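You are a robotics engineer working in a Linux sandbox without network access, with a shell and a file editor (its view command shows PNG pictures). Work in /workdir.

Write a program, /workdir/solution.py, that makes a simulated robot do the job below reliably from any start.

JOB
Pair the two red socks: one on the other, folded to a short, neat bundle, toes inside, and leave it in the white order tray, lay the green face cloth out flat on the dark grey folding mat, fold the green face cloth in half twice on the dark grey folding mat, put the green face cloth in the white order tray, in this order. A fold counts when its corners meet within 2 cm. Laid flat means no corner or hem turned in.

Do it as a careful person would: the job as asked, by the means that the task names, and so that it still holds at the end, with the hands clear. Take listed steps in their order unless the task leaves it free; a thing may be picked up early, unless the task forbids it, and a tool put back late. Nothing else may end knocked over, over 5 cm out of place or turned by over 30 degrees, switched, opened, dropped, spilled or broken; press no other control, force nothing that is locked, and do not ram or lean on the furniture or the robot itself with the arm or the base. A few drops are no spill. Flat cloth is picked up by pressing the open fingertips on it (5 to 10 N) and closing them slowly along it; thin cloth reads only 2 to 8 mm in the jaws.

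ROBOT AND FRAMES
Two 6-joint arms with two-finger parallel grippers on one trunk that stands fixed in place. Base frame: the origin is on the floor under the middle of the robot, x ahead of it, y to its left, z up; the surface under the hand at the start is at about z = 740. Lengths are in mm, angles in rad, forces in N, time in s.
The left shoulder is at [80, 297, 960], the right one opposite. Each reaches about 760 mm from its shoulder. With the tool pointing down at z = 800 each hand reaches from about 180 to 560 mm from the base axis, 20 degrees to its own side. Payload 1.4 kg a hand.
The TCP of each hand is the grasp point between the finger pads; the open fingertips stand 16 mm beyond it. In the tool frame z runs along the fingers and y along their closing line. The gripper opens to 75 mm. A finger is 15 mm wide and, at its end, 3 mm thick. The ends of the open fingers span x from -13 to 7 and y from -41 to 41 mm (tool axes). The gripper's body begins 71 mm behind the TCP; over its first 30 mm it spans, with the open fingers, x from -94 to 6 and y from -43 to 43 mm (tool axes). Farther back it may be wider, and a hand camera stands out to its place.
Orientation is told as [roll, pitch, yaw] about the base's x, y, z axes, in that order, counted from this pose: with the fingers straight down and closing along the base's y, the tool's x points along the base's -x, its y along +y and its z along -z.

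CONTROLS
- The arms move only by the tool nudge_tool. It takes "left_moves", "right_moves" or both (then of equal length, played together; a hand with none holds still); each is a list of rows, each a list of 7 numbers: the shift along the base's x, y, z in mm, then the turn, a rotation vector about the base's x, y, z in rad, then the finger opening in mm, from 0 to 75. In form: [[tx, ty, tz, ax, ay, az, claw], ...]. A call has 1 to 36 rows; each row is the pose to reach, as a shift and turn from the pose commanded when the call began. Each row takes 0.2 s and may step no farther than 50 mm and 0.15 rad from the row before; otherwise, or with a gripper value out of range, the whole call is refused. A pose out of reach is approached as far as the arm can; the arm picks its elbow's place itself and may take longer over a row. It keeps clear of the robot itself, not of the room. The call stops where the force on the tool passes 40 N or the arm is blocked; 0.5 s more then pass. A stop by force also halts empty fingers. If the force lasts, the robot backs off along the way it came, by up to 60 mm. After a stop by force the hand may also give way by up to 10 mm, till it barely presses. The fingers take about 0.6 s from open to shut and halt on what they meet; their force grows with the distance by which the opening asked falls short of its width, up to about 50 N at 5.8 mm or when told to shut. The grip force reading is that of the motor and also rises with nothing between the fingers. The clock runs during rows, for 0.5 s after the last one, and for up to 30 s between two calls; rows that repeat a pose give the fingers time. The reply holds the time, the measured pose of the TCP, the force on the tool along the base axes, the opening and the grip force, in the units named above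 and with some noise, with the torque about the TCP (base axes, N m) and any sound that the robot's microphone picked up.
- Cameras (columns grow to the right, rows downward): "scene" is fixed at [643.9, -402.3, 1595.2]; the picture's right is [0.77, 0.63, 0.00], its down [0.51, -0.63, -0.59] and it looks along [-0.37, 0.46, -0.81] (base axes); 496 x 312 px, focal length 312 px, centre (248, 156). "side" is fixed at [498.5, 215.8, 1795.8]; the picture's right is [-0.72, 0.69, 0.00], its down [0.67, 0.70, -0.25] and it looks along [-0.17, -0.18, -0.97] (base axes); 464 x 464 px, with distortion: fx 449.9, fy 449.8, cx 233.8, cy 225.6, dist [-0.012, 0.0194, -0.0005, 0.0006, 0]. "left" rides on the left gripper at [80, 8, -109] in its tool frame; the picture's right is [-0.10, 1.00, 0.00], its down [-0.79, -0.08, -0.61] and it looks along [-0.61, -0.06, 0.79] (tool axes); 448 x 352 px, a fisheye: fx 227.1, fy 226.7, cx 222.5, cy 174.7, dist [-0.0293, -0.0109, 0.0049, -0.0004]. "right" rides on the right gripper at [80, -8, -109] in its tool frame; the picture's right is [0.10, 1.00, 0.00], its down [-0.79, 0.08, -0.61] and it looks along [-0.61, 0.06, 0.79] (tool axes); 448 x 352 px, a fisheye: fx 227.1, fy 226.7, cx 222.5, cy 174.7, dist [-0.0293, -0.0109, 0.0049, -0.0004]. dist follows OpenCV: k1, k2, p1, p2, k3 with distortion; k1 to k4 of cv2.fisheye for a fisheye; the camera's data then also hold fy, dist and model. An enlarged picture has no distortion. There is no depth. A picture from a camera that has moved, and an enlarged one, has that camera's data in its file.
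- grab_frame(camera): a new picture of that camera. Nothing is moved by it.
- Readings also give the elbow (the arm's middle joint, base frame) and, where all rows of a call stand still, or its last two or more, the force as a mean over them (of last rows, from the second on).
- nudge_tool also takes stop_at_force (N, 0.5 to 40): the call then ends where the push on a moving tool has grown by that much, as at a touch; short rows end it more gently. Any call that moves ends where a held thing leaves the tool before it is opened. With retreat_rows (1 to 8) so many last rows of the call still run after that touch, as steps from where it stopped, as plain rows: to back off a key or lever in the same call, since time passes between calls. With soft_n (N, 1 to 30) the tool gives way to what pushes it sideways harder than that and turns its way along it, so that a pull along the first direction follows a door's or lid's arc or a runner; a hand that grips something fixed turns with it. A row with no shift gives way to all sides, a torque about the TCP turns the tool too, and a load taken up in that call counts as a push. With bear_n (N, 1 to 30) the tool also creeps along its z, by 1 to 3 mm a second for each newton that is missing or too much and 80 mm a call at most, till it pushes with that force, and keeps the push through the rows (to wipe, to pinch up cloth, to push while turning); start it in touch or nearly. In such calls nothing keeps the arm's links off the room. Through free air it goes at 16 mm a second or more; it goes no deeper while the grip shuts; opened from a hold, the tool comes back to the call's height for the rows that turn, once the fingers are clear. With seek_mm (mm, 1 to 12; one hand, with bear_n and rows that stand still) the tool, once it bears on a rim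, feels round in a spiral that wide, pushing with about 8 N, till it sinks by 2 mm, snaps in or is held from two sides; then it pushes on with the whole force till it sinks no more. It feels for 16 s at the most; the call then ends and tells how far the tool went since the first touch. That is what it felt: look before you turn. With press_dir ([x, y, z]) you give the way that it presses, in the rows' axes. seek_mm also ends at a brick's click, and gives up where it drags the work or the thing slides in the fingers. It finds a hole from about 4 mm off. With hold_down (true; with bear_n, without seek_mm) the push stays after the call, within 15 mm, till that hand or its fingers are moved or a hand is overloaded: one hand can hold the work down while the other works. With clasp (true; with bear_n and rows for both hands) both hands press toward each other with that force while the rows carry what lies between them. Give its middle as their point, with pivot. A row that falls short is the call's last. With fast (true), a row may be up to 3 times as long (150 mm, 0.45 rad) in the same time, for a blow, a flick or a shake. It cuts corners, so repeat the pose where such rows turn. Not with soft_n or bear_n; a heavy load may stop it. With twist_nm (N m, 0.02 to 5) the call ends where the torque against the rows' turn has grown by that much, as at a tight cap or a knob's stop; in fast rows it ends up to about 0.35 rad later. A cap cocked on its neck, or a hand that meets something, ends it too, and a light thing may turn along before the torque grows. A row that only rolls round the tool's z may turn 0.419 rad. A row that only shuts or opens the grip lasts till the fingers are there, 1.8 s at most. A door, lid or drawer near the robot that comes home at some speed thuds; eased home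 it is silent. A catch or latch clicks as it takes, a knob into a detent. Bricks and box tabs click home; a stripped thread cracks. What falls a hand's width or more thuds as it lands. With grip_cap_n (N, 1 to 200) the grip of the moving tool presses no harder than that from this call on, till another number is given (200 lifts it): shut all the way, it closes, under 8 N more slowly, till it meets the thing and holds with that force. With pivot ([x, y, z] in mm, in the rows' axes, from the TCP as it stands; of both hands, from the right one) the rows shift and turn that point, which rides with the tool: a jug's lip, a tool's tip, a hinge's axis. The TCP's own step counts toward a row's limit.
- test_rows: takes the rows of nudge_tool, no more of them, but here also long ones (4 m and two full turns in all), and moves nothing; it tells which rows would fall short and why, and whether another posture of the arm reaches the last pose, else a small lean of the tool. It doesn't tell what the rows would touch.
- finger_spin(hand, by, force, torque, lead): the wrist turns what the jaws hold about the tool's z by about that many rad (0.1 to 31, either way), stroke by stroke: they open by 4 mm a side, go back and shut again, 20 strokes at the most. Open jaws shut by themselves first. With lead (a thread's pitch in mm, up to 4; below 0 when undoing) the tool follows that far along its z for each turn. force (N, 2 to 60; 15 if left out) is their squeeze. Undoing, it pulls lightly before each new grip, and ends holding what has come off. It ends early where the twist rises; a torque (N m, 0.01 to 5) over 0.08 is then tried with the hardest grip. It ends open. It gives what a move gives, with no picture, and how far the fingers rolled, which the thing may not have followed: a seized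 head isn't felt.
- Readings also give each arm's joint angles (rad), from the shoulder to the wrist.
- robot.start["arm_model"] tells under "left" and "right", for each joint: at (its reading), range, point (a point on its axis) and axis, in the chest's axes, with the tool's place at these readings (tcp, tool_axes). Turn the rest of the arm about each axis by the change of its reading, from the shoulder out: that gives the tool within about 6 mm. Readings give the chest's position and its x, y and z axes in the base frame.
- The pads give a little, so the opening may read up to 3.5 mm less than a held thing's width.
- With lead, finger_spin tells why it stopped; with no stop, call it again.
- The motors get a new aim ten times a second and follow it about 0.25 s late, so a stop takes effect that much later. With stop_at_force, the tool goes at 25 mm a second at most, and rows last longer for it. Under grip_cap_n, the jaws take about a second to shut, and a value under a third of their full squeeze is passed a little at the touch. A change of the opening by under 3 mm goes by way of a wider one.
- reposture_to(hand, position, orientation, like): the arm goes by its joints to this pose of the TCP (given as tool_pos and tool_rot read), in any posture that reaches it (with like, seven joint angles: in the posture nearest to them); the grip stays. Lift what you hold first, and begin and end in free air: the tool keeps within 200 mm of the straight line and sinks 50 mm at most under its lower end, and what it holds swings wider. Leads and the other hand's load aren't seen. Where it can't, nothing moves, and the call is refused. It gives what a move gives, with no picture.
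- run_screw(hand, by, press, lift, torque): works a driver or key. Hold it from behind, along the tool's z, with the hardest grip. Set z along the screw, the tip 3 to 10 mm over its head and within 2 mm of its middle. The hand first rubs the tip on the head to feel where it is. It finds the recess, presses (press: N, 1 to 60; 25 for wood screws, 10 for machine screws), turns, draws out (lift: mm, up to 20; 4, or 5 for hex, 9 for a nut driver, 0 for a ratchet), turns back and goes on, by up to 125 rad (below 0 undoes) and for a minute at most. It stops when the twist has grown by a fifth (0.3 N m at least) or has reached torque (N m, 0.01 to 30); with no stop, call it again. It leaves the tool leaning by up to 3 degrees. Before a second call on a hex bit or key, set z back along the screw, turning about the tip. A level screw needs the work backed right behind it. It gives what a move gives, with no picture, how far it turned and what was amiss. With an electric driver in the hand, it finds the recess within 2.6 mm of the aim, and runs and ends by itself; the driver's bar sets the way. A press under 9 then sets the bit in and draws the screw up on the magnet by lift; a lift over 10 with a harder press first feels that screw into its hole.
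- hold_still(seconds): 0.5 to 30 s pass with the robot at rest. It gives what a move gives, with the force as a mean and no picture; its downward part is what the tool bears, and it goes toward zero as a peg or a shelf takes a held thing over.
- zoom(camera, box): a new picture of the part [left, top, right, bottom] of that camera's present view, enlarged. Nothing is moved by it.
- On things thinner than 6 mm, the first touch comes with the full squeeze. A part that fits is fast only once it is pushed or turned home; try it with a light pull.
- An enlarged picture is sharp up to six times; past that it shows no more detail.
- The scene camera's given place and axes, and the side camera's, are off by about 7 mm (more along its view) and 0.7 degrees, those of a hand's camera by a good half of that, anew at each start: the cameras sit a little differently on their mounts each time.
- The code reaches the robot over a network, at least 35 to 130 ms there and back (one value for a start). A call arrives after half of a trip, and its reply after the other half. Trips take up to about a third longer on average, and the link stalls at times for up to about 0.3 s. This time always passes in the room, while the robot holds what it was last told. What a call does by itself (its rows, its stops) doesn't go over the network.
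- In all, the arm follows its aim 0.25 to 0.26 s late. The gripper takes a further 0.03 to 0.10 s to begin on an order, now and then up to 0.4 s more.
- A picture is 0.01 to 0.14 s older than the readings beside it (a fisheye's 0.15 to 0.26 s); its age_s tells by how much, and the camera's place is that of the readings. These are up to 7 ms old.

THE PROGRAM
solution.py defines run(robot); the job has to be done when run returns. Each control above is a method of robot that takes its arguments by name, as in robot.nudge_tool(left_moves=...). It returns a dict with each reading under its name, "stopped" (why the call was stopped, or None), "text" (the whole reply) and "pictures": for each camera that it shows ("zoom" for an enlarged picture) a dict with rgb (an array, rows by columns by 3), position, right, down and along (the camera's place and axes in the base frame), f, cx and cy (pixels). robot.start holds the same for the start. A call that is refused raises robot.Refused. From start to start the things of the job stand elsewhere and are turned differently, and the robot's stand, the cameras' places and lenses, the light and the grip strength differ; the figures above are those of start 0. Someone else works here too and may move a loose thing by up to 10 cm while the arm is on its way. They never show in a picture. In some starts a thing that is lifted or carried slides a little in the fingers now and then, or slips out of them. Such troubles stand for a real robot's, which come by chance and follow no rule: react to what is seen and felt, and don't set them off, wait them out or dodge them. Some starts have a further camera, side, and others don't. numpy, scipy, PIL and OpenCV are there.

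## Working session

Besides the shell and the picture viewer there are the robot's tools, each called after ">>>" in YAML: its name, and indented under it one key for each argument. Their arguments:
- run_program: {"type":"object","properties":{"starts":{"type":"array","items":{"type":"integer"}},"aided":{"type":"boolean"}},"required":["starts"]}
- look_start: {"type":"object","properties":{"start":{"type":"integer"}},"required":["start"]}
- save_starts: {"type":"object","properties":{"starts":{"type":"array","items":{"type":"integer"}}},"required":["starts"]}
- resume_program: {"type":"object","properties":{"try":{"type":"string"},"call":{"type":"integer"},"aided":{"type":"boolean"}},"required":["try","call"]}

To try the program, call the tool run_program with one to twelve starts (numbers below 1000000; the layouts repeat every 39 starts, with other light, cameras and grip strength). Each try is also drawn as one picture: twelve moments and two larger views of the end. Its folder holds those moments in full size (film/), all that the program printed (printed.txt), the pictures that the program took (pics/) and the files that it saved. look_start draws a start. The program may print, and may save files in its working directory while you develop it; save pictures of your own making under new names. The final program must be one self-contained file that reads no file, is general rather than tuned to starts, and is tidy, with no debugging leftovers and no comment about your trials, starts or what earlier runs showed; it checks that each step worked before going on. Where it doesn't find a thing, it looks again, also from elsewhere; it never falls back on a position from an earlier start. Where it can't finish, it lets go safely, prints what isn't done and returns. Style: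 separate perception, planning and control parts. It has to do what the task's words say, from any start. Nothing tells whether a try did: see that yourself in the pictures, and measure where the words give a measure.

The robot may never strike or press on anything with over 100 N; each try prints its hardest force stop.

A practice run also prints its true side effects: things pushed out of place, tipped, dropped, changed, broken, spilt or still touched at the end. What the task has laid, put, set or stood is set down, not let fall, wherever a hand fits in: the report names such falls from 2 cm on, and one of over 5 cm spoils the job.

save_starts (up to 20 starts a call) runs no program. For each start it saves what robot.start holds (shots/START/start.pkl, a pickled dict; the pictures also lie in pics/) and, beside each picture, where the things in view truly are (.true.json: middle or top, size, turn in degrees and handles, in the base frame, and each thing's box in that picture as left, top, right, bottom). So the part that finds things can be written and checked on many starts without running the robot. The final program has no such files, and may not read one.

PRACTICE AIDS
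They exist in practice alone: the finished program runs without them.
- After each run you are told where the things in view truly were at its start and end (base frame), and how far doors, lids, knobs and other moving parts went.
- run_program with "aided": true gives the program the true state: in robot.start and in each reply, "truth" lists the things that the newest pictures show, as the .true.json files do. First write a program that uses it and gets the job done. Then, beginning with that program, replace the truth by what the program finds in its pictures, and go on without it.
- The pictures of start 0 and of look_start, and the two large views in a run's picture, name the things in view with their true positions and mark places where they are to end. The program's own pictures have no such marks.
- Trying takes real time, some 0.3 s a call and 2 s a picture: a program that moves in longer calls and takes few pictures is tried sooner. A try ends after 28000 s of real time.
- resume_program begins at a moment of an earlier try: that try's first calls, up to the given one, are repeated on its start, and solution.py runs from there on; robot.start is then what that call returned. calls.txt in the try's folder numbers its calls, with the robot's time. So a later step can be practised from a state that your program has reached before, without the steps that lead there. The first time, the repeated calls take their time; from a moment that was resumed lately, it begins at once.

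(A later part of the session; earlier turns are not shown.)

```bash
cd /workdir; cat src/p3_eyes.py src/p4_plan.py
```

```text
# ======================================================================================
# Perception: looking for things
# ======================================================================================

LOOKOUTS = (("left", (470, 330, 1080)), ("right", (470, -270, 1080)), ("left", (470, 60, 1080)))


def box_points(low, high, height=0.0):
    return np.array(list(product((low[0], high[0]), (low[1], high[1]), (MAT_Z, MAT_Z + height))))


class Eyes:
    """Finds things on the bench: with the fixed cameras and, failing that, with a raised hand's camera."""

    def __init__(self, body):
        self.body = body
        self.doubted = False

    def _views(self):
        for camera in self.body.fixed:
            yield camera, self.body.picture(camera)
        for hand, place in LOOKOUTS:
            with suppress(Setback):
                self.body.move({hand: [Way(place, tool_axes(0.0, 0.6))]}, rest=4)
            view = self.body.picture(hand)
            self.body.park([hand])
            yield hand, view

    def calibrate(self):
        """Finds the mat and measures the cameras' and the hands' errors against it."""
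        body, shots = self.body, []
        mat = next(filter(None, (find_mat(view) for _, view in self._views())), None)
        if mat is None:
            raise Unfinished("the folding mat was not found")
        for camera in body.fixed:
            view = body.raw_close_up(camera, box_points(mat.corners.min(0) - 30, mat.corners.max(0) + 30))
            shots.append(Shot(camera, view))
        for ahead, aside, z, yaw, lean in ((-70, 150, 930, -0.3, 0.2), (-70, 160, 825, -0.8, 0.0),
                                           (-40, 130, 825, 0.5, 0.1), (90, 140, 830, -0.3, 0.5)):
            ways = {}
            for hand, arm in body.arms.items():
                reach = mat.centre + [ahead, aside * SIDE[hand]] - arm.chain.base[:2]
                place = arm.chain.base[:2] + unit(reach) * min(length(reach), 460 + 200 * lean)
                ways[hand] = [Way(at_height(place, z), tool_axes(yaw * SIDE[hand], lean))]
            with suppress(Setback):
                body.move(ways, rest=4)
            for hand, arm in body.arms.items():
                view = body.raw_picture(hand)
                tips = find_fingertips(view, arm.read, arm.opening)
                shots.append(Shot(hand, view, arm.read, arm.jacobian, tips, arm.opening))
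        calibration = Calibration(body.plain, body.space.chains, mat)
        calibration.fit(shots)
        body.use(calibration)
        body.park()

    def mat(self):
        """Looks for the mat again, in case it has been moved; it lies bare."""
        known, seen = self.body.calibration.mat, find_mat(self.body.picture(self.body.fixed[0]))
        if seen and abs(seen.long - known.long) + abs(seen.wide - known.wide) < 25 < length(seen.centre - known.centre):
            self.body.calibration.mat = seen

    def tray(self):
        """Finds the tray; the hands are empty."""
        for _, view in self._views():
            tray = find_tray(view, self.body.space.tray)
            if tray:
                self.body.space.tray = tray
                return tray
        raise Unfinished("the order tray was not found")

    def tray_shift(self):
        """How far the tray has been moved since it was last seen; the hands may be at work."""
        last = self.body.space.tray
        tray = find_tray(self.body.picture(self.body.fixed[0]), last)
        if tray is None or length(tray.centre - last.centre) < 12:
            return np.zeros(3)
        self.body.space.tray = tray
        return level(tray.centre - last.centre)

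    def find(self, colour, name, z):
        """The Sights of the things of a colour, largest first, mapped at the height z."""
        coarse = Grid(BENCH.low, BENCH.xy[-1, -1], 3.0)
        for camera, view in self._views():
            found = parts(colour(coarse.warp(view, z)), 400)
            if found:
                points = coarse.xy[np.any(found, 0)]
                low, high = points.min(0) - 25, points.max(0) + 25
                if camera not in HANDS:
                    view = self.body.close_up(camera, box_points(low, high, 15))
                grid = Grid(low, high, 1.0)
                top = grid.warp(view, z)
                found = parts(opened(colour(top), 3), 3000)
                if found:
                    return [Sight(grid, top, mask, z, colour) for mask in found]
        raise Unfinished(f"{name} could not be found")

    def from_above(self, sight):
        """The same thing as a hand's camera shows it from above, where nothing hides or distorts its outline."""
        body, (hand, pose) = self.body, self.body.space.lookout(sight.outline)
        grid = Grid(sight.outline.min(0) - 30, sight.outline.max(0) + 30, 1.0)
        body.move({hand: [Way(at_height(pose.p, max(pose.p[2], 920)), pose.R), Way(*pose)]}, speed=240, rest=3)
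        wide = body.picture(hand)
        close = body.close_up(hand, at_height(sight.outline + 22 * unit(sight.outline - sight.centre), MAT_Z), wide)
        body.park([hand])
        top = grid.warp(squared_up(close, wide, body.calibration.mat), sight.z)
        found = parts(opened(sight.colour(top), 3), 0.5 * sight.area)
        if not found:
            raise Setback("the fabric is not where it was")
        return Sight(grid, top, found[0], sight.z, sight.colour)

    def aimed(self, sight, grips):
        """The grips, corrected by what each hovering hand sees, where that is plain."""
        drifts = {hand: drift(self.body.picture(hand), sight, grip.p) for hand, grip in grips.items()}
        return {hand: grips[hand]._replace(p=grips[hand].p + level(shift) * (differs < 0.07 and length(shift) < 16))
                for hand, (shift, differs) in drifts.items()}

    def recheck(self, sight, grips):
        """The grips, corrected by what each hovering hand sees. A thing that has been moved is looked for anew."""
        drifts = {hand: drift(self.body.picture(hand), sight, grip.p) for hand, grip in grips.items()}
        self.doubted = not self.doubted and any(differs > 0.12 or length(shift) > 22 for shift, differs in drifts.values())
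        if self.doubted:
            raise Setback("the fabric is not where it was")
        return {hand: grips[hand]._replace(p=grips[hand].p + level(shift) * (differs < 0.07))
                for hand, (shift, differs) in drifts.items()}


# ======================================================================================
# Planning: where the hands can go
# ======================================================================================

YAWS = np.radians(np.arange(-180, 180, 5.0))
LEANS = np.arange(-0.49, 0.71, 0.07)

LEVEL = np.zeros(3)
CAMERA = np.array([80.0, 0.0, -109.0])      # in the tool frame
CLEAR_VIEW = 0.235                          # the middle of what a hand's camera sees past the fingers, off their line

Grip = namedtuple("Grip", "p yaw lean tilt")    # a pose of the fingertips
Wish = namedtuple("Wish", "p yaws tilt span")   # a point for one finger, a cost for each yaw, the way to the other finger
Plan = namedtuple("Plan", "cost first last")    # each hand's Grip for taking and for setting down
NO_PLAN = Plan(np.inf, None, None)


def cheapest(plans):
    return min(plans, key=lambda plan: plan.cost, default=NO_PLAN)


def tip_pose(grip):
    return Pose(np.asarray(grip.p, float), turn(grip.tilt) @ tool_axes(grip.yaw, grip.lean))


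def tilted(way, angle):
    """The turn that tips the top of a hand toward the way."""
    return level(left_of(way)) * angle


def skews(way):
    """For each yaw, the angle from the way to the closing line."""
    return wrap(YAWS + np.pi / 2 - heading(way), np.pi)


def closing_along(way, weight, most=np.pi):
    """A cost for each yaw that favours a closing line along the way."""
    return np.where(np.abs(skews(way)) < most, weight * skews(way) ** 2, np.inf)


class Space:
    """Finds poses that the arms reach, clear of the robot, of each other, of the bench and of the tray."""

    def __init__(self, chains):
        self.chains = chains
        self.tray = None
        self.caution = 8.0      # the least room between a finger and the tray

    def _off_robot(self, balls):
        """Distance from the beam that carries the arms and from the shoulders on it."""
        x, y, z = np.moveaxis(balls[..., :10, :], -1, 0)
        beam = length(np.maximum(np.stack([x - 168, np.abs(y) - 470, z - 935], -1), 0))
        shoulder = length(np.stack([x - 60, np.abs(y) - 300, z - 960], -1)) - 80
        return (np.minimum(beam, shoulder) - Kinematics.RADII[:10]).min(-1)

    def _off_bench(self, balls):
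        balls, radii = balls[..., 1:9, :], Kinematics.RADII[1:9]
        floor = MAT_Z + TRAY_HEIGHT * (self.tray.margin(balls) > -radii - 10)
        return (balls[..., 2] - radii - floor).min(-1)

    def _off_tray(self, tip, span):
        """Distance of the open fingers' lower parts from the tray's wall."""
        outer = np.sign(tip.R[..., :2, 1] @ span)[..., None, None]
        below_rim = MAT_Z + TRAY_HEIGHT + 3 - tip.p[2]
        sides = np.array([[x, y, -up] for up in (0, below_rim) for x in (-10 - up / 4, 10) for y in (-4, length(span) + 4)])
        sides = np.where([False, True, False], outer * sides, sides)
        inside = self.tray.margin(tip.p + sides @ np.swapaxes(tip.R, -1, -2))
        return np.maximum(inside.min(-1) - TRAY_WALL, -inside.max(-1))

    def eased(self, hand, tool):
        """The pose itself or, where the arm cannot take it, one close by."""
        chain = self.chains[hand]
        inward = unit((chain.base - tool.p) * [1, 1, 0])
        roll = chain.solve(tool)[2]
        tool = Pose(tool.p, tool.R @ turn(UP * (np.clip(roll, 0.1 - chain.most_roll, chain.most_roll - 0.1) - roll)))
        tilts = turn(np.multiply.outer(sorted(np.arange(-25, 65) * 0.02, key=abs), np.cross(UP, inward))) @ tool.R
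        points = tool.p + (tool.R - tilts) @ TIP
        for pull in range(0, 200, 5):
            _, slack, roll = chain.solve(Pose(points + pull * inward, tilts), as_read=True)
            fits = (slack > 0.07) & (np.abs(roll) < chain.most_roll - 0.02)
            if fits.any():
                tool = Pose(points[fits.argmax()] + pull * inward, tilts[fits.argmax()])
                break
        for _ in range(20):
            lack = -self._off_robot(chain.balls(tool))
            if lack < 1:
                break
            tool = Pose(tool.p + [lack, 0, 0], tool.R)
        return tool

    def costs(self, hand, wish):
        """The cost of meeting the wish, for each yaw and lean; infinite where it cannot be done."""
        chain, (point, R) = self.chains[hand], tip_pose(Grip(wish.p, *np.meshgrid(YAWS, LEANS, indexing="ij"), wish.tilt))
        tool = tool_at(Pose(point, R))
        outward = unit((tool.p - chain.base) * [1, 1, 0])
        strays = (25 * UP, -8 * UP, level(wish.span) / 2 + 6 * outward - 14 * UP)
        slack = np.min([chain.solve(Pose(tool.p + stray, R))[1] for stray in strays], axis=0)
        slack = np.minimum(slack, chain.most_roll - 0.15 - np.abs(chain.solve(tool)[2]))
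        balls = chain.balls(tool)
        room = np.min([self._off_robot(balls), self._off_bench(balls) - 14,
                       self._off_tray(Pose(point, R), wish.span) - self.caution], axis=0)
        cost = (LEANS - 0.1) ** 2 + 0.3 * np.exp(-np.maximum(slack, 0) / 0.12) + 0.3 * np.exp(-np.maximum(room, 0) / 12)
        return np.where((slack > 0.1) & (room > 0), cost + wish.yaws[:, None], np.inf)

    def hold(self, wishes):
        """The best Grips that meet each hand's wish, and their cost."""
        options = {}
        for hand, wish in wishes.items():
            cost = self.costs(hand, wish)
            best = np.argsort(cost, axis=None)[:120 if len(wishes) > 1 else 1]
            yaws, leans = np.unravel_index(best, cost.shape)
            options[hand] = (cost[yaws, leans], Grip(wish.p, YAWS[yaws], LEANS[leans], wish.tilt))
        total = next(iter(options.values()))[0]
        if len(wishes) > 1:
            left, right = (self.chains[hand].balls(tool_at(tip_pose(options[hand][1]))) for hand in wishes)
            apart = np.array([(length(one[:, None, None] - right) - Kinematics.RADII[:, None, None]
                               - Kinematics.RADII).min((0, 2)) for one in left])
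            total = np.add.outer(*(cost for cost, _ in options.values()))
            total = np.where(apart > 0, total + 0.6 * np.exp(-np.maximum(apart, 0) / 15), np.inf)
        chosen = np.unravel_index(total.argmin(), total.shape)
        return {hand: grip._replace(yaw=grip.yaw[k], lean=grip.lean[k])
                for (hand, (_, grip)), k in zip(options.items(), chosen)}, total.min()

    def carry(self, picks, places, ends, stiffness=3.0):
        """A Plan for taking something as the picks wish and setting it down as the places do.

        For each hand and each yaw of taking, ends holds the yaw of setting down that wrings the thing least.
        """
        wrung = {hand: stiffness * (YAWS - end[:, None]) ** 2 for hand, end in ends.items()}
        later = {hand: (self.costs(hand, wish).min(1) + wrung[hand]).min(1) for hand, wish in places.items()}
        first, cost = self.hold({hand: wish._replace(yaws=wish.yaws + later[hand]) for hand, wish in picks.items()})
        if np.isinf(cost):
            return NO_PLAN
        last, more = self.hold({hand: wish._replace(yaws=wish.yaws + wrung[hand][YAWS == first[hand].yaw][0])
                                for hand, wish in places.items()})
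        return Plan(cost + more, first, last)

    def lookout(self, outline):
        """The hand, and the pose of its fingertips, whose camera shows the outline best from above."""
        yaws, tilts = np.meshgrid(YAWS, np.arange(0, 0.9, 0.05))
        middle = at_height(Rect.around(outline).centre, MAT_Z)
        distance = np.maximum(260, 2.9 * (np.abs(direction(yaws) @ (outline - middle[:2]).T).max(-1) + 22))
        lens = CAMERA + np.multiply.outer(distance, [-np.sin(CLEAR_VIEW), 0, np.cos(CLEAR_VIEW)])
        hand = HANDS[int(middle[1] < 0)]
        chain = self.chains[hand]
        R = turn(np.multiply.outer(tilts, np.cross(unit((middle - chain.base) * [1, 1, 0]), UP)))
        R = R @ tool_axes(yaws, -CLEAR_VIEW)
        tool = Pose(middle - (R @ lens[..., None])[..., 0], R)
        _, slack, roll = chain.solve(tool)
        fits = (slack > 0.12) & (np.abs(roll) < chain.most_roll - 0.25) & (self._off_robot(chain.balls(tool)) > 20)
        cost = tilts + distance / 500 + 0.03 * np.abs(yaws) + 10 * ~fits
        k = np.unravel_index(cost.argmin(), cost.shape)
        return hand, Pose(tool.p[k] + R[k] @ TIP, R[k])


# ======================================================================================
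# Planning: taking fabric by an edge
# ======================================================================================

# A point on a fabric's edge, the way that leads off the fabric there, and the share of its tilt that a hand takes it with.
< truncated 55 characters >)

# One finger stands depth inside the edge and the other margin outside it, the hand tipped outward by tilt and
# turned by skew at most; closing, they move inward by lead. With all the layers in them, the jaws read at least thick.
# The edge is carried over an arch that is sag lower than the fabric allows, and let go at height, tipped by back.
Style = namedtuple("Style", "depth margin tilt sag height back thick lead skew", defaults=(THINNEST, 8.0, 0.6))
LAYING = Style(24, 9, 0.08, 0, 755, 0.4)
FIRST_FOLD = Style(24, 9, 0.1, 12, 756, 0.3, skew=0.2)
SECOND_FOLD = Style(22, 12, 0.15, 20, 762, 0.55, 2.9)
PACKET = Style(30, 12, 0.25, 0, 760, 0.45, 4.2, 3)
SOCK = Style(20, 9, 0.1, 0, 760, 0.3)
TOE_FOLD = Style(30, 12, 0.15, 8, 768, 0.3)
CUFF_FOLD = Style(32, 12, 0.15, 4, 780, 0.4)
BUNDLE = Style(40, 14, 0.17, 0, 764, 0.3, 4.2)

EdgePlan = namedtuple("EdgePlan", "cost first last style edges goals")


def dearer(plan, by):
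    return plan._replace(cost=plan.cost + by)


def plan_edges(space, style, edges, goals, twist=None, stiffness=3.0):
    """How each hand takes its edge and brings it to its goal, where it is tipped less if it must be.

    The fabric is turned by twist on the way or, with no twist given, folded over, which mirrors the grip.
    """
    if twist is None:
        ends = {hand: YAWS + wrap(heading(goals[hand].out) - heading(edge.out), np.pi) - 2 * skews(edge.out)
                for hand, edge in edges.items()}
    else:
        ends = dict.fromkeys(edges, YAWS + twist)
    picks = {hand: Wish(at_height(p - style.depth * out, MAT_Z), closing_along(out, 2.0, style.skew),
                        tilted(out, share * style.tilt), (style.depth + style.margin) * out)
             for hand, (p, out, share) in edges.items()}
    best = NO_PLAN
    for less in (0, 0.5, 1):
        if best.cost > 2 * less:
            back = (1 - less) * style.back
            places = {hand: Wish(at_height(p - style.depth * out, style.height), closing_along(out, 0.5),
                                 tilted(out, back), 22 * out) for hand, (p, out, _) in goals.items()}
            plan = EdgePlan(*space.carry(picks, places, ends, stiffness), style._replace(back=back), edges, goals)
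            best = cheapest([best, dearer(plan, 2 * less)])
    return best


def plan_one_hand(space, style, edge, goal, twist=None, stiffness=3.0):
    """The best way for either hand to bring the edge to the goal."""
    return cheapest(plan_edges(space, style, {hand: edge}, {hand: goal}, twist, stiffness) for hand in HANDS)


def arch(first, last, top, count=8):
    """Poses along a pointed arch from one grip to another."""
    poses = []
    for angle in np.linspace(0, np.pi, count + 1)[1:]:
        share = (1 - np.cos(angle)) / 2
        rise = top * (np.sin(angle) + 1 - abs(np.cos(angle))) / 2
        p, *attitude = (a + share * (b - a) for a, b in zip(first, last))
        poses.append(tip_pose(Grip(p + rise * UP, *attitude)))
    return poses


# ======================================================================================
# Planning: the socks
# ======================================================================================

def toe_edge(sock, angle=0.0):
    """The edge at the toe, or so far round the toe's curve toward the sole."""
    ahead = -sock.at(0)[1]
    out = turned(ahead, angle * np.sign(left_of(ahead) @ sock.bulge))
    return Edge(sock.toe + (out - ahead) * sock.width / 2, out)


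def cuff_edge(sock, sideways=False):
    """The edge at the cuff's end, or close to it on the side away from the heel."""
    way = sock.at(sock.size)[1]
    out = -left_of(way) * np.sign(left_of(way) @ sock.bulge)
    return Edge(sock.cuff - 24 * way + out * sock.width / 2, out) if sideways else Edge(sock.cuff, way)


def plan_stack(space, socks):
    """Both hands take one sock at its ends and lay it on the other. Returns the plan and the lower sock."""
    best = (NO_PLAN, None)
    for angle, sideways, (upper, lower) in product((0, 0.35, 0.7, -0.7, -1.57), (False, True), permutations(socks)):
        twist = wrap(heading(lower.cuff - lower.toe) - heading(upper.cuff - upper.toe))
        hands = HANDS if lower.toe[1] > lower.cuff[1] else HANDS[::-1]
        edges, goals = ({hand: (toe_edge(sock, angle), cuff_edge(sock, sideways))[hands.index(hand)] for hand in HANDS}
                        for sock in (upper, lower))
        awkward = 2 * abs(angle) + sideways + abs(lower.heel[0] - 450) / 60
        awkward += max(0, space.tray.margin(lower.points).max() + 35) / 10
        if awkward < best[0].cost and abs(twist) < 1.6 and goals["left"].p[1] - goals["right"].p[1] > 100:
            plan = dearer(plan_edges(space, SOCK, edges, goals, twist), awkward)
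            best = (plan, lower) if plan.cost < best[0].cost else best
    return best


def plan_toe_fold(space, pair):
    """The toes are laid just past the heels."""
    crease, onward = (pair.at(pair.size - share * SOCK_LENGTH)[0] for share in (0.68, 0.36))
    way = unit(onward - crease)
    return plan_one_hand(space, TOE_FOLD, toe_edge(pair), Edge(crease + (length(pair.toe - crease) - 10) * way, way))


def plan_cuff_fold(space, pair):
    """The cuffs are laid over the toes, right up to the first fold."""
    way = unit(pair.toe - pair.at(0.45 * pair.size)[0])
    return cheapest(dearer(plan_one_hand(space, style, cuff_edge(pair), Edge(pair.toe + 8 * way, way)), cramped)
                    for cramped, style in ((0, CUFF_FOLD), (0.4, CUFF_FOLD._replace(margin=6, tilt=0.03))))


def plan_spread(space, sight, sock, others, mat, chance):
    """One hand takes a sock by an end, or else by any edge, and lays it out across a free part of the mat."""
    way = direction(chance.uniform(-np.pi, np.pi))
    plans = []
    for edge, side, doubt in ((toe_edge(sock), -1, 0.2), (cuff_edge(sock), 1, 0), (Edge(sight.rim(way), way), 1, 3)):
        doubt += chance.normal(0, 0.3)
        for x in range(-120, 121, 60):
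            lane = np.linspace(mat.centre + [x, 130 * side], mat.centre + [x, -150 * side], 8)
            crowded = max(0, 100 - cKDTree(others).query(lane)[0].min()) if len(others) else 0
            goal = Edge(lane[0], unit(lane[0] - lane[-1]))
            plan = plan_one_hand(space, SOCK, edge, goal, wrap(heading(goal.out) - heading(edge.out)))
            plans.append(dearer(plan, doubt + crowded / 10 + abs(lane[0, 0] - 430) / 300))
    return cheapest(plans)


def plan_bundle(space, bundle, cuffward):
    """A hand takes all layers of the bundle at the cuffs' ends and lays it as far back in the tray as it reaches."""
    tray, best = space.tray, NO_PLAN
    for back, angle in product(range(95, -61, -15), (0, 0.6, -0.6)):
        out, awkward = turned(-cuffward, angle), (95 - back) / 30 + 3 * abs(angle)
        edge = Edge(bundle.rim(out), out)
        for way in (-tray.axes[0], -tray.axes[1], tray.axes[1]):
            if awkward < best.cost:
                goal = Edge(tray.centre + back * tray.axes[0] + length(edge.p - bundle.centre) * way, way)
                plan = plan_edges(space, BUNDLE, {"left": edge}, {"left": goal}, wrap(heading(way) - heading(out)))
                best = cheapest([best, dearer(plan, awkward + 0.2 * (1 - way @ out))])
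    return best


# ======================================================================================
# Planning: the face cloth
# ======================================================================================

# The inner layer of the second fold takes the shorter way round, and so comes out longer than the outer one.
# The first fold makes up for that: it lays the upper hem this far toward the side that stays where it is.
INNER_LEAD = 7.0


def hem_at(corner, out):
    """The point close to a corner on that one of its two hems which faces most the given way."""
    normal, along = max(permutations([turned(-corner.inward, sign * np.pi / 4) for sign in (-1, 1)]),
                        key=lambda hems: hems[0] @ out)
    return Edge(corner.p - 16 * along, normal)


def plan_draw(space, heap, goal, leading, chance):
    """One hand takes the heap by a corner, best by one that lies the leading way, or else by any edge."""
    options = [(2 + chance.random(), Edge(heap.rim(way), way)) for way in direction(chance.uniform(0, 7) + np.arange(6))]
    for corner, sign in product(find_corners(heap.outline), (-1, 1)):
        cost = chance.normal(0, 0.1) - 0.3 * corner.score - (corner.p - heap.centre) @ leading / 28000
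        options.append((cost, hem_at(corner, sign * left_of(corner.inward))))
    best = NO_PLAN
    for cost, edge in sorted(options, key=lambda option: option[0]):
        if cost < best.cost:
            plan = plan_one_hand(space, LAYING, edge, goal, wrap(heading(goal.out) - heading(edge.out)), 0.1)
            best = cheapest([best, plan._replace(cost=cost + 0.5 * plan.cost)])
    return best


def plan_drag(space, heap, place, chance):
    """The heap is drawn across the middle of its place."""
    way = unit(place.centre - heap.centre)
    return plan_draw(space, heap, Edge(place.centre + 115 * way, way), place.centre - heap.centre, chance)


def plan_shake_out(space, heap, place, chance):
    """The heap is hung up, so that it falls open, and laid down toward the robot."""
    return plan_draw(space, heap, Edge(place.centre - 150 * place.axes[0], -place.axes[0]), np.zeros(2), chance)


def plan_lift(space, heap, place, chance):
    """Two grips, best at neighbouring corners, by which the cloth is hung up and laid on its place."""
    pairs = []
    for left, right in permutations(find_corners(heap.outline), 2):
        line = left.p - right.p
        span, aside = length(line) / CLOTH_SIDE, (heap.outline - left.p) @ left_of(unit(line))
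        if 0.63 < span < 1.08 and line[1] > 60:
            cost = min(aside.max(), -aside.min()) / 60 - left.score - right.score - 0.7 * span
            cost += 0.2 * (np.pi / 2 - heading(line)) ** 2 + max(0, 130 - line[1]) / 60 + chance.normal(0, 0.07)
            pairs.append((cost, left, right, -left_of(unit(line)) * np.sign(aside.max() + aside.min())))
    goals = {hand: Edge(place.centre + [-CLOTH_SIDE / 2 - 4, 123 * SIDE[hand]] @ place.axes, -place.axes[0])
             for hand in HANDS}
    best = NO_PLAN
    for cost, left, right, out in sorted(pairs, key=lambda pair: pair[0])[:8]:
        if cost < best.cost:
            plan = plan_edges(space, LAYING, {"left": hem_at(left, out), "right": hem_at(right, out)}, goals,
                              np.pi / 2 - heading(left.p - right.p), 0.4)
            best = cheapest([best, plan._replace(cost=cost + 0.3 * plan.cost)])
    return best


def side_facing(corners, way):
    """The edge in the middle of that side of a figure which faces most the given way."""
    sides = zip(corners, np.roll(corners, -1, 0))
    return max((Edge((a + b) / 2, left_of(unit(a - b))) for a, b in sides), key=lambda edge: edge.out @ way)


def plan_second_fold(space, corners, spine):
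    """One hand takes the short side of the folded cloth on which the spine is to be, and lays it on the other."""
    taken, other = side_facing(corners, spine).p, side_facing(corners, -spine).p
    out = unit(taken - other)
    return plan_one_hand(space, SECOND_FOLD, Edge(taken, out), Edge(other + INNER_LEAD / 2 * out, -out))


def corner_edge(corner, out, aside, angle):
    """The edge close to a corner on the hem that faces out; with an angle, it is taken across the corner."""
    return Edge(corner - (16 - 20 * angle) * aside, np.cos(angle) * out + np.sin(angle) * aside)


def plan_first_fold(space, corners, spine):
    """Both hands lay the far hem on the near one. They take it as squarely as they can reach it."""
    near_right, far_right, far_left, near_left = corners
    out = unit(far_left + far_right - near_left - near_right)
    edges, goals, extra = {}, {}, 0
    for hand, far, near in (("left", far_left, near_left), ("right", far_right, near_right)):
        best, aside = (np.inf, 0, None, None), SIDE[hand] * left_of(out)
        for awkward, angle, tilt, inset in ((0, 0, 1, 0), (0.06, 0.2, 1, 0), (0.18, 0.35, 1, 0), (0.45, 0.5, 1, 0),
                                            (0.6, 0.35, 0.4, 0), (0.9, 0.5, 0.4, 0), (1, 0, 1, 18), (1.3, 0.6, 0, 0)):
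            if awkward + 0.1 < best[0]:
                edge = corner_edge(far - inset * aside, out, aside, angle)._replace(tilt=tilt)
                goal = corner_edge(near - inset * aside - INNER_LEAD * spine, -out, aside, angle)
                cost = awkward + plan_edges(space, FIRST_FOLD, {hand: edge}, {hand: goal}).cost
                best = (cost, awkward, edge, goal) if cost < best[0] else best
        if np.isinf(best[0]):
            return NO_PLAN
        extra, edges[hand], goals[hand] = extra + best[1], *best[2:]
    return dearer(plan_edges(space, FIRST_FOLD, edges, goals), extra)


def plan_folds(space, corners):
    """The plan of the first fold, with the cost of both, and the side on which the second one's spine is to be."""
    half = np.array([corners[0], corners[:2].mean(0), corners[2:].mean(0), corners[3]])
    left = unit(corners[3] - corners[0])
    later, spine = min(((plan_second_fold(space, half, way).cost, way) for way in (left, -left)), key=lambda o: o[0])
    return dearer(plan_first_fold(space, corners, spine), later) if np.isfinite(later) else NO_PLAN, spine


def cloth_place(space, mat):
    """The square on the mat, clear of the tray, where the cloth is folded most easily, and what that costs."""
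    def badness(square):
        rim = np.concatenate([np.linspace(a, b, 12) for a, b in zip(square.corners, np.roll(square.corners, 1, 0))])
        return (max(0, 4 - mat.margin(rim).min()) / 8 + max(0, 36 + space.tray.margin(rim).max()) / 8
                + abs(square.x - 420) / 150 + abs(square.y - mat.y) / 60)

    squares = (Rect(*(mat.centre + shift), mat.yaw, CLOTH_SIDE, CLOTH_SIDE)
               for shift in product(range(-76, 61, 6), range(-96, 25, 8)))
    squares = sorted(squares, key=badness)
    least, best = badness(squares[0]) + 7, (squares[0], np.inf)
    for square in squares[:140]:
        if badness(square) + 0.8 < least:
            cost = plan_folds(space, square._replace(long=CLOTH_SIDE + 8, wide=CLOTH_SIDE + 8).corners)[0].cost
            if badness(square) + cost < least:
                least, best = badness(square) + cost, (square, cost)
    return best


def plan_packet(space, corners, spine):
    """A hand takes the folded cloth by its last crease, the spine, and lays it in the near end of the tray.

    Its sides droop toward the face that lay below. That face is laid uppermost, so that they fall open.
    """
    tray, edge = space.tray, side_facing(corners, spine)
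    goal = Edge(tray.centre + [30 - tray.long / 2, 0] @ tray.axes, -tray.axes[0])
    return plan_one_hand(space, PACKET, edge, goal, wrap(heading(goal.out) - heading(edge.out) + np.pi), 1.0)
```

```bash
cd /workdir; cat src/p5_control.py
```

```text
# ======================================================================================
# Control
# ======================================================================================

STIFFNESS = np.array([70.0, 70.0, 70.0, 30.0, 30.0, 10.0]) * 1000      # of the joints, N mm / rad

Way = namedtuple("Way", "p R gap", defaults=(None, None, None))


def between(a, b, share):
    return Pose(a.p + share * (b.p - a.p), turn(share * turn_vector(b.R @ a.R.T)) @ a.R)


def rows_needed(a, b, step, twist):
    return max(length(b.p - a.p) / step, length(turn_vector(b.R @ a.R.T)) / twist, 0.1)


class Arm:
    """One arm: its readings, its commanded pose, and both as true poses of the fingertips."""

    def __init__(self, hand, start):
        self.hand = hand
        self.chain = Kinematics(start["arm_model"][hand], np.array(start["chest position"]))
        self.calibration = None
        self.update(start)
        self.command, self.gap, self.sunk = self.read, 75.0, np.zeros(6)

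    def update(self, reply):
        rotation = Rotation.from_euler("xyz", reply[self.hand + "_tool_rot"]).as_matrix()
        self.read = Pose(np.array(reply[self.hand + "_tool_pos"]), rotation @ tool_axes(0))
        self.jacobian = self.chain.jacobian(self.read)
        self.opening, self.push = reply[self.hand + "_finger_gap"], reply[self.hand + "_contact_force"][2]

    def _true_tip(self, tool):
        if self.calibration:
            tool = self.calibration.true_tool(self.hand, tool, self.chain.jacobian(tool))
        return Pose(tool.p + tool.R @ TIP, tool.R)

    @property
    def tip(self):
        """Where the fingertips are."""
        return self._true_tip(self.read)

    @property
    def aim(self):
        """Where the fingertips are told to be."""
        return self._true_tip(self.command)

    def command_for(self, tip):
        command = tool = tool_at(tip)
        for _ in range(2 if self.calibration else 0):
            shift, twist = self.calibration.tool_error(self.hand, self.chain.jacobian(command))
            command = Pose(tool.p - shift, twist.T @ tool.R)
        return command

    def give(self, force):
        """The shift and turn by which the command must lead the tool to push straight down so hard."""
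        push = -force * UP
        return self.jacobian @ (self.jacobian.T @ np.r_[push, np.cross(self.read.R @ TIP, push)] / STIFFNESS)


class Body:
    """Moves the hands and takes pictures, all in the calibrated frame."""

    def __init__(self, robot):
        self.robot = robot
        self.arms = {hand: Arm(hand, robot.start) for hand in HANDS}
        self.space = Space({hand: arm.chain for hand, arm in self.arms.items()})
        self.plain = {name: View(picture) for name, picture in robot.start["pictures"].items()}
        self.fixed = sorted(self.plain.keys() - HANDS, key=lambda name: self.plain[name].axes[2, 2])   # steepest first
        self.calibration = None

    def use(self, calibration):
        self.calibration = calibration
        for hand, arm in self.arms.items():
            arm.calibration, arm.chain.shift = calibration, calibration.arm_shift(hand)

    def _play(self, rows, **options):
        """Plays rows of (commanded pose, opening) for each hand."""
        for first in range(0, len(next(iter(rows.values()))), 36):
            moves = {}
            for hand in rows:
                start = self.arms[hand].command
                moves[hand + "_moves"] = [np.r_[pose.p - start.p, turn_vector(pose.R @ start.R.T), gap].tolist()
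                                          for pose, gap in rows[hand][first:first + 36]]
            try:
                reply = self.robot.nudge_tool(**moves, **options)
            except self.robot.Refused as refusal:
                raise Setback(refusal) from None
            problem = reply["stopped"] or next((key for key in reply if "out of reach" in key), None)
            for hand, arm in self.arms.items():
                arm.update(reply)
                if hand in rows:
                    arm.command, arm.gap = rows[hand][first:first + 36][-1]
                    if problem:
                        arm.command, arm.sunk = arm.read, np.zeros(6)
            if problem:
                blocked = "force" in problem or "blocked" in problem
                raise (Blocked if blocked else OutOfReach if "reach" in problem else Setback)(problem)

    def move(self, ways, speed=220.0, rest=0):
        """Leads each hand through its list of Ways, in step with the other; what a Way omits is kept."""
        rows = {hand: [(self.arms[hand].command, self.arms[hand].gap)] for hand in ways}
        aims = {hand: self.arms[hand].aim for hand in ways}
        legs = list(zip(*ways.values()))
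        for leg, leg_speed in zip(legs, np.broadcast_to(speed, len(legs))):
            spans = {}
            for hand, way in zip(ways, leg):
                aims[hand] = Pose(aims[hand].p if way.p is None else np.asarray(way.p, float),
                                  aims[hand].R if way.R is None else way.R)
                start, gap = rows[hand][-1]
                goal = self.space.eased(hand, self.arms[hand].command_for(aims[hand]))
                spans[hand] = (start, goal, gap, gap if way.gap is None else way.gap)
            count = int(np.ceil(max(max(rows_needed(a, b, 0.2 * leg_speed, 0.13), abs(to - gap) / leg_speed * 5)
                                    for a, b, gap, to in spans.values())))
            for share in np.arange(1, count + 1) / count:
                poses = {hand: self.space.eased(hand, between(a, b, share)) for hand, (a, b, _, _) in spans.items()}
                pieces = int(np.ceil(max(rows_needed(rows[hand][-1][0], poses[hand], 49, 0.147) for hand in ways)))
                for hand, (_, _, gap, to) in spans.items():
                    last = rows[hand][-1][0]
                    rows[hand] += [(between(last, poses[hand], (k + 1) / pieces), gap + share * (to - gap))
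                                   for k in range(pieces)]
        self._play({hand: r[1:] + r[-1:] * rest for hand, r in rows.items()})

    def shift(self, shifts, gap=None, **options):
        self.move({hand: [Way(self.arms[hand].aim.p + shift, None, gap)] for hand, shift in shifts.items()}, **options)

    def close_in(self, targets, tries=1):
        """Goes on by what the fingertips still lack of the targets, which makes up for the soft joints."""
        for _ in range(tries):
            self.shift({hand: target - self.arms[hand].tip.p for hand, target in targets.items()}, speed=100)
            if all(length((target - self.arms[hand].tip.p)[:2]) < 3 for hand, target in targets.items()):
                return

    def press(self, force, hands, gap=None, rows=2, slides=None, **options):
        """Sets the downward push of the soft arms and leads the fingers to the gap."""
        plan = {}
        for hand in hands:
            arm = self.arms[hand]
            give = arm.give(force) - arm.sunk
            arm.sunk = arm.sunk + give
            plan[arm] = (give + np.r_[slides[hand] if slides else (0, 0), 0, 0, 0, 0], arm.gap if gap is None else gap)
            rows = max(rows, int(np.ceil(length(give[:3]) / 20)))
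        self._play({arm.hand: [(Pose(arm.command.p + give[:3] * k / rows + UP * ((rows - k) % 2) * 1.5,
                                     turn(give[3:] * k / rows) @ arm.command.R), arm.gap + (to - arm.gap) * k / rows)
                               for k in range(1, rows + 1)] for arm, (give, to) in plan.items()}, **options)

    def wait(self, seconds):
        reply = self.robot.hold_still(seconds=seconds)
        for arm in self.arms.values():
            arm.update(reply)

    def _in_turn(self, ways, points, far_first):
        """Moves hands that work close to each other one after the other."""
        if len(ways) == 1 or points["left"][1] - points["right"][1] > 200:
            self.move(ways, rest=2)
            return
        for hand in sorted(ways, key=lambda hand: points[hand][0], reverse=far_first):
            self.move({hand: ways[hand]}, rest=2)

    def hover(self, grips, gap, height=75.0):
        """Brings the open hands over their grips."""
        ways = {}
        for hand, grip in grips.items():
            p, tip = self.arms[hand].aim.p, tip_pose(grip)
            ways[hand] = [Way(at_height(p, max(p[2], 850))), Way(at_height(tip.p, 860), tip.R, gap),
                          Way(tip.p + height * UP, tip.R)]
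        self._in_turn(ways, {hand: grip.p for hand, grip in grips.items()}, True)

    def touch(self, grips, force=6.0):
        """Presses the open fingertips on the fabric."""
        ends = {hand: grip.p + UP * (np.abs(tip_pose(grip).R[2, :2]) @ [6, self.arms[hand].gap / 2])
                for hand, grip in grips.items()}
        self.move({hand: [Way(end + 21 * UP, tip_pose(grips[hand]).R)] for hand, end in ends.items()}, rest=1)
        self.close_in(ends)
        if any(self.arms[hand].tip.p[2] > MAT_Z + 30 for hand in grips):
            raise Blocked("the fingers have met something")
        self.press(force, grips)
        too_hard = [hand for hand in grips if self.arms[hand].push > force + 9]
        if too_hard:
            self.shift(dict.fromkeys(too_hard, 3 * UP))

    def pinch(self, slides, force=6.0):
        """Closes the pressed fingertips slowly along the fabric, then firms the grip and eases the push."""
        with suppress(OutOfReach):
            self.press(force, slides, 0, 7, slides, grip_cap_n=200)
        with suppress(OutOfReach):
            self.press(0, slides, grip_cap_n=45)

    def holds(self, hand, thick=THINNEST):
        return self.arms[hand].gap == 0 and self.arms[hand].opening > thick

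    def check_hold(self, hands):
        if not all(map(self.holds, hands)):
            raise Setback("the fabric is not in the fingers")

    def park(self, hands=HANDS):
        """Swings the empty hands up and aside, out of the cameras' way; hands that block each other step apart."""
        for _ in range(5):
            places = {hand: self.arms[hand].aim.p for hand in hands}
            with suppress(Setback):
                self._in_turn({hand: [Way(at_height(p, max(p[2], 850))), Way([260, 500 * SIDE[hand], 940], tool_axes(0.0), 40)]
                               for hand, p in places.items()}, places, False)
                return
            for hand in hands:
                with suppress(Setback):
                    self.shift({hand: np.array([-15, 45 * SIDE[hand], 30])})

    def let_go(self):
        """Sets down on the mat whatever the hands hold, and parks them."""
        holding = [hand for hand in HANDS if self.holds(hand)]
        if len(holding) < len(HANDS):
            empty = [hand for hand in HANDS if hand not in holding]
            with suppress(Setback):
                self.shift(dict.fromkeys(empty, 2 * UP), gap=40)
            self.park(empty)
        for _ in range(3 if holding else 0):
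            with suppress(Setback):
                self.move({hand: self._way_down(hand) for hand in holding}, speed=150, rest=1)
                break
        if holding:
            with suppress(Setback):
                self.shift(dict.fromkeys(holding, 2 * UP), gap=45, speed=100)
            self.park(holding)

    def _way_down(self, hand):
        """The way to the nearest point well on the mat and off the tray; what hangs from the hand trails."""
        mat, p = self.calibration.mat, self.arms[hand].tip.p
        spots = Grid(mat.centre - 130, mat.centre + 130, 10.0).xy.reshape(-1, 2)
        spots = spots[self.space.tray.margin(spots) < -60]
        spot = spots[length(spots - p[:2] + [0.4 * (p[2] - MAT_Z), 0]).argmin()]
        over = max(p[2], 930) if self.space.tray.margin(p) > -20 else p[2]
        return [Way(at_height(p, over)), Way(at_height((p[:2] + spot) / 2, over)), Way(at_height(spot, min(p[2], MAT_Z + 20)))]

    def _true(self, camera, view):
        if not self.calibration:
            return view
        arm = self.arms.get(camera)
        return self.calibration.true_view(camera, view, *((arm.read, arm.jacobian) if arm else ()))

    def raw_picture(self, camera):
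        return View(self.robot.grab_frame(camera=camera)["pictures"][camera])

    def picture(self, camera):
        return self._true(camera, self.raw_picture(camera))

    def raw_close_up(self, camera, points, wide=None):
        """An enlarged picture that holds the points; for a hand's camera, its present wide view is needed."""
        wide = wide or self._true(camera, self.plain[camera])
        pixels, size = wide.pixels(points), np.array(wide.rgb.shape[1::-1])
        low, high = np.clip(pixels.min(0), 0, size - 20), np.clip(pixels.max(0), 20, size)
        box = np.r_[low, np.maximum(high, low + 20)].round().astype(int).tolist()
        return View(self.robot.zoom(camera=camera, box=box)["pictures"]["zoom"])

    def close_up(self, camera, points, wide=None):
        return self._true(camera, self.raw_close_up(camera, points, wide))
```

```bash
cd /workdir; cat src/p6_job.py
```

```text
# ======================================================================================
# Control: manoeuvres with fabric
# ======================================================================================

HANGING = 1060.0        # height of the fingertips at which the cloth or a sock hangs free


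class Handling:
    """Carries out plans. Each manoeuvre begins and ends with parked hands, or raises a Setback."""

    def __init__(self, body, eyes):
        self.body, self.eyes = body, eyes

    def _take_edges(self, sight, plan, staying=0.0):
        """The inner finger stays on the fabric while the outer one scoops the edge up against it.

        The edges are lifted a little, and put back unless all their layers have come along.
        Returns how far from their planned points on the fabric the fingers hold it. They slide along the edge
        a little as they close; staying is the share of that by which the fabric does not follow them.
        """
        body, span = self.body, plan.style.depth + plan.style.margin
        outs = {hand: unit(tip_pose(grip).R[:2, 1]) for hand, grip in plan.first.items()}
        outs = {hand: out * np.sign(out @ plan.edges[hand].out) for hand, out in outs.items()}
        grips = {hand: grip._replace(p=grip.p + level(outs[hand]) * span / 2) for hand, grip in plan.first.items()}
        body.hover(grips, span)
        grips = self.eyes.recheck(sight, grips)
        body.touch(grips)
        touched = {hand: body.arms[hand].tip.p for hand in outs}
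        body.pinch({hand: -out * (span / 2 + plan.style.lead) for hand, out in outs.items()})
        taken = {hand: body.arms[hand].tip.p for hand in outs}
        body.move({hand: [Way(taken[hand] - 6 * level(out) + 28 * UP)] for hand, out in outs.items()}, speed=100, rest=1)
        if not all(body.holds(hand, plan.style.thick) for hand in outs):
            self._leave_edges(plan._replace(goals=plan.edges),
                              {hand: taken[hand] + 8 * level(out) + 12 * UP for hand, out in outs.items()}, 1)
            raise Setback("the fabric is not in the fingers")
        slid = {hand: left_of(out) * ((taken[hand] - touched[hand])[:2] @ left_of(out)) for hand, out in outs.items()}
        return {hand: (touched[hand] - grip.p)[:2] + staying * slid[hand] for hand, grip in grips.items()}

    def _leave_edges(self, plan, targets, tries=3):
        """Sets the edges down, opens with the lower finger still and draws the fingers out along themselves."""
        body, ways = self.body, {}
        body.close_in(targets, tries)
        for hand in targets:
            aim, out = body.arms[hand].aim, level(plan.goals[hand].out)
            p = aim.p + 3 * UP - 15 * aim.R[:, 1] * np.sign(aim.R[:, 1] @ out) * min(1, 2 * plan.style.back)
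            ways[hand] = [Way(p, gap=30), Way(p + 10 * out - 15 * aim.R[:, 2]), Way(p + 10 * out - 50 * aim.R[:, 2])]
        body.move(ways, speed=[80, 150, 150])
        body.park(list(targets))

    def fold(self, sight, plan, staying=0.0):
        """Leads the edges over an arch to their goals; where the fingers took them a little off, so they are left."""
        targets, arches = {}, {}
        for hand, miss in self._take_edges(sight, plan, staying).items():
            out, onward = plan.edges[hand].out, plan.goals[hand].out
            first, last = plan.first[hand], plan.last[hand]
            targets[hand] = last.p + level((miss @ out) * onward - (miss @ left_of(out)) * left_of(onward))
            first = first._replace(p=first.p + level(miss))
            top = length(targets[hand] - first.p) / 2 - plan.style.sag
            arches[hand] = [Way(*pose) for pose in arch(first, last._replace(p=targets[hand] + 8 * UP), top)[1:]]
        self.body.move(arches, speed=[120] + [150] * 4 + [120] * 2, rest=1)
        self._leave_edges(plan, targets)

    def fold_cloth(self, sight, plan):
        """Folds true: each hand first looks at its goal from the posture in which it will set the edge down."""
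        self.body.hover(plan.last, 40, 60)
        self.fold(sight, plan._replace(last=self.eyes.aimed(sight, plan.last)), 0.8)

    def drag(self, sight, plan):
        """Draws the fabric along the bench by one point of its edge."""
        (hand, first), (last,) = *plan.first.items(), plan.last.values()
        way = unit(last.p - first.p)
        self._take_edges(sight, plan)
        self.body.move({hand: [Way(first.p + 30 * way + 50 * UP), Way(last.p - 30 * way + 30 * UP, tip_pose(last).R),
                               Way(last.p + 4 * UP)]}, speed=[200, 200, 120], rest=1)
        self._leave_edges(plan, {hand: last.p}, 1)

    def stack(self, sight, plan, bulge):
        """Lays a sock on the other. Its heel hangs down, so it touches first and trails toward the bulge."""
        body, hang = self.body, ((sight.points - np.mean([grip.p[:2] for grip in plan.first.values()], 0)) @ bulge).max()
        misses = self._take_edges(sight, plan)
        targets = {hand: plan.last[hand].p + level(misses[hand]) for hand in HANDS}
        body.move({hand: [Way(plan.first[hand].p + level(bulge) * 0.4 * hang + UP * (hang + 25))]
                   + [Way(targets[hand] + level(bulge) * aside * hang + UP * (up * hang + 6), tip_pose(plan.last[hand]).R)
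                      for aside, up in ((0.9, 1.05), (0.8, 0.65), (0.3, 0.2), (0, 0))] for hand in HANDS},
                  speed=[150, 150, 100, 100, 100], rest=1)
        self._leave_edges(plan, targets)

    def lay_out(self, sight, plan):
        """Hangs the cloth up by two corners, pulls the hem between them straight and lays it down toward the robot."""
        body = self.body
        self._take_edges(sight, plan)
        middle, ahead = (plan.last["left"].p + plan.last["right"].p) / 2, -level(plan.goals["left"].out)

        def half_span():
            return length(body.arms["left"].tip.p - body.arms["right"].tip.p) / 2

        def point(hand, forward, z):
            aside = SIDE[hand] * half - max(0, half - 128)      # a long hem gives way from the tray
            return at_height(middle + forward * ahead + aside * np.cross(UP, ahead), z)

        half = min(half_span(), 120) - 6
        raised = {hand: tip_pose(grip._replace(tilt=tilted(-ahead[:2], 0.6))).R for hand, grip in plan.last.items()}
        body.move({hand: [Way(plan.first[hand].p + 60 * UP), Way(point(hand, 250, HANGING), raised[hand])] for hand in HANDS})
        while half < 200:
            half += 12
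            body.move({hand: [Way(point(hand, 250, HANGING))] for hand in HANDS}, speed=80, rest=1)
            if half - half_span() > 9:
                half = half_span() + 3
                break
        body.check_hold(HANDS)
        body.move({hand: [Way(point(hand, 380, HANGING - 20))] for hand in HANDS}, speed=150, rest=3)
        targets = {hand: point(hand, 0, plan.style.height) for hand in HANDS}
        body.move({hand: [Way(point(hand, 70, 775), tip_pose(plan.last[hand]).R), Way(targets[hand] + 4 * UP)] for hand in HANDS},
                  speed=[170, 100], rest=1)
        self._leave_edges(plan, targets)

    def _hang_up(self, sight, plan, hang):
        """Lifts a thing by one edge till it hangs, and brings it over the place where its far end is to lie."""
        (hand, first), (last,) = *plan.first.items(), plan.last.values()
        inward, ahead = level(sight.centre - first.p[:2]), -level(plan.goals[hand].out)
        over = MAT_Z + TRAY_HEIGHT + hang + 35
        self._take_edges(sight, plan)
        self.body.move({hand: [Way(first.p + inward + 0.8 * hang * UP), Way(at_height(first.p + 1.6 * inward, over)),
                               Way(at_height(last.p + hang * ahead, over), tip_pose(last).R)]}, speed=130, rest=1)

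    def _lay_down(self, plan, hang, shift=LEVEL):
        """Lowers a hanging thing on its far end and lays it down from there."""
        (hand, last), = plan.last.items()
        target, ahead = last.p + shift, -level(plan.goals[hand].out)
        ways = [Way(at_height(target + hang * ahead, self.body.arms[hand].aim.p[2]))]
        ways += [Way(target + hang * (on * ahead + up * UP) + 8 * UP) for on, up in ((1, 0.9), (0.25, 0.17), (0, 0))]
        self.body.move({hand: ways}, speed=110, rest=1)
        self._leave_edges(plan, {hand: target})

    def spread(self, sight, plan):
        """Hangs a sock or the cloth up by one point, so that it falls open, and lays it down at full length."""
        self._hang_up(sight, plan, SOCK_LENGTH - 40)
        self._lay_down(plan, SOCK_LENGTH - 40)

    def stow(self, sight, plan):
        """Carries a folded thing, hanging by one side, to the tray, which may have been moved meanwhile."""
        (hand, first), = plan.first.items()
        hang = ((first.p[:2] - sight.points) @ plan.edges[hand].out).max()
        self._hang_up(sight, plan, hang)
        self._lay_down(plan, hang, self.eyes.tray_shift())


# ======================================================================================
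# The job
# ======================================================================================

class Job:
    """Each step looks at the bench, says whether its work is done and, if not, makes one move toward it."""

    def __init__(self, robot):
        self.body = Body(robot)
        self.space = self.body.space
        self.eyes = Eyes(self.body)
        self.handling = Handling(self.body, self.eyes)
        self.chance = np.random.default_rng(0)
        self.sock_folds = None      # once the socks are paired, the number of folds made in them
        self.cuffward = None        # and the way from their toes to their cuffs
        self.folds = None           # once the cloth has lain flat, the number of folds made in it
        self.spine = None           # and the side on which its second crease lies, or is to lie
        self.survey = None          # the tray as it stood when the cloth's place was chosen, that place and its cost
        self.lenience = 0.5         # how much more awkward than there the folds may be where the cloth has come to lie

    @property
    def mat(self):
        return self.body.calibration.mat

    def prepare(self):
        self.body.park()
        self.eyes.calibrate()
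        return True

    def keep_at(self, step, moves, failure):
        for _ in range(moves):
            try:
                if step():
                    return
            except Setback as setback:
                if isinstance(setback, Blocked):
                    self.space.caution = min(self.space.caution + 5, 18)
                self.body.let_go()
        raise Unfinished(failure)

    def in_tray(self, sight):
        return np.percentile(self.space.tray.margin(sight.points), 1) > -4

    def socks_still_stowed(self):
        return all(map(self.in_tray, self.eyes.find(red_mask, "the socks", MAT_Z + 13)))

    def sock_step(self):
        self.eyes.tray()
        sights = self.eyes.find(red_mask, "the socks", MAT_Z + 6 + 3.5 * (self.sock_folds or 0))
        if len(sights) == 1 and self.sock_folds is not None:
            sight = sights[0] = self.eyes.from_above(sights[0])
            if self.sock_folds == 2 and is_bundle(sight):
                if self.in_tray(sight):
                    return True
                return self.carry_out(self.handling.stow, sight, plan_bundle(self.space, sight, self.cuffward))
            pair = read_sock(sight, self.cuffward)
            if is_pair(sight, pair):
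                toes_out = pair.size > 0.87 * SOCK_LENGTH
                plan = (plan_toe_fold if toes_out else plan_cuff_fold)(self.space, pair)
                if np.isfinite(plan.cost):
                    self.sock_folds = 1 if toes_out else 2
                    self.cuffward = unit((pair.cuff if toes_out else pair.at(0.45 * pair.size)[0]) - pair.toe)
                    return self.handling.fold(sight, plan)
        self.sock_folds = 0 if len(sights) == 1 and self.sock_folds is not None else None
        self.cuffward = None
        socks = [read_sock(sight) for sight in sights]
        if len(socks) == 2 and all(map(is_flat_sock, sights, socks)):
            plan, lower = plan_stack(self.space, socks)
            if np.isfinite(plan.cost):
                self.sock_folds, self.cuffward = 0, unit(lower.cuff - lower.toe)
                return self.handling.stack(sights[socks[0] is lower], plan, lower.bulge)
        return self.sort_socks(sights, socks)

    def sort_socks(self, sights, socks):
        """Lays out anew the sock that lies worst."""
        def neatness(k):
            lie = (socks[k].cuff[1] - socks[k].toe[1]) / 600
            return is_flat_sock(sights[k], socks[k]) + lie + self.chance.normal(0, 0.1)

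        k = min(range(len(socks)), key=neatness)
        others = np.concatenate([sight.points[::20] for sight in sights if len(sights) == 1 or sight is not sights[k]])
        plan = plan_spread(self.space, sights[k], socks[k], others, self.mat, self.chance)
        return self.carry_out(self.handling.spread, sights[k], plan)

    def cloth_step(self):
        tray = self.eyes.tray()
        if self.survey is None or length(tray.centre - self.survey[0].centre) > 12:
            self.survey = (tray, *cloth_place(self.space, self.mat))
        _, place, ease = self.survey
        sight = self.eyes.find(green_mask, "the face cloth", MAT_Z + 2 + 2.5 * (self.folds or 0))[0]
        if self.folds is not None or sight.area > 0.85 * CLOTH_SIDE ** 2:
            sight = self.eyes.from_above(sight)
        corners = four_corners(sight.outline)
        if is_folded(sight, corners, 0) and self.mat.margin(corners).min() > min(0, self.mat.margin(place.corners).min()) - 7:
            plan, self.spine = plan_folds(self.space, corners)
            if plan.cost < ease + self.lenience:
                self.folds = 0
                return self.handling.fold_cloth(sight, plan)
            self.lenience += 0.4
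        elif self.folds in (0, 1) and is_folded(sight, corners, 1):
            self.folds = 1
            plan = plan_second_fold(self.space, corners, self.spine)
            if np.isfinite(plan.cost):
                return self.handling.fold_cloth(sight, plan)
        elif self.folds in (1, 2) and is_folded(sight, corners, 2):
            self.folds = 2
            if self.in_tray(sight):
                return True
            return self.carry_out(self.handling.stow, sight, plan_packet(self.space, corners, self.spine))
        doubled, self.folds = self.folds is not None and sight.area < 0.62 * CLOTH_SIDE ** 2, None
        return self.open_out(sight, place, doubled)

    def open_out(self, sight, place, doubled):
        """Makes one move toward a cloth that lies flat on its place."""
        in_tray = self.space.tray.margin(sight.points).max() > 0
        if not in_tray and length(sight.centre - place.centre) > 170:
            return self.carry_out(self.handling.drag, sight, plan_drag(self.space, sight, place, self.chance))
        if not in_tray and not doubled and sight.area > self.chance.uniform(0.3, 0.5) * CLOTH_SIDE ** 2:
            plan = plan_lift(self.space, sight, place, self.chance)
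            if np.isfinite(plan.cost):
                return self.handling.lay_out(sight, plan)
        return self.carry_out(self.handling.spread, sight, plan_shake_out(self.space, sight, place, self.chance))

    @staticmethod
    def carry_out(manoeuvre, sight, plan):
        if np.isinf(plan.cost):
            raise Setback("there is no way to reach it")
        manoeuvre(sight, plan)


def run(robot):
    job = Job(robot)
    try:
        job.keep_at(job.prepare, 3, "nothing is done: the robot could not take its bearings")
        job.keep_at(job.sock_step, 20, "the socks are not paired and in the tray, and the face cloth is not done")
        job.eyes.mat()
        job.keep_at(job.cloth_step, 30, "the face cloth is not folded and in the tray")
        job.keep_at(job.socks_still_stowed, 2, "the socks have not stayed in the tray")
    except Unfinished as reason:
        job.body.let_go()
        print("Not done:", reason)
    else:
        print("Done: the socks and the face cloth are folded and in the tray.")
```

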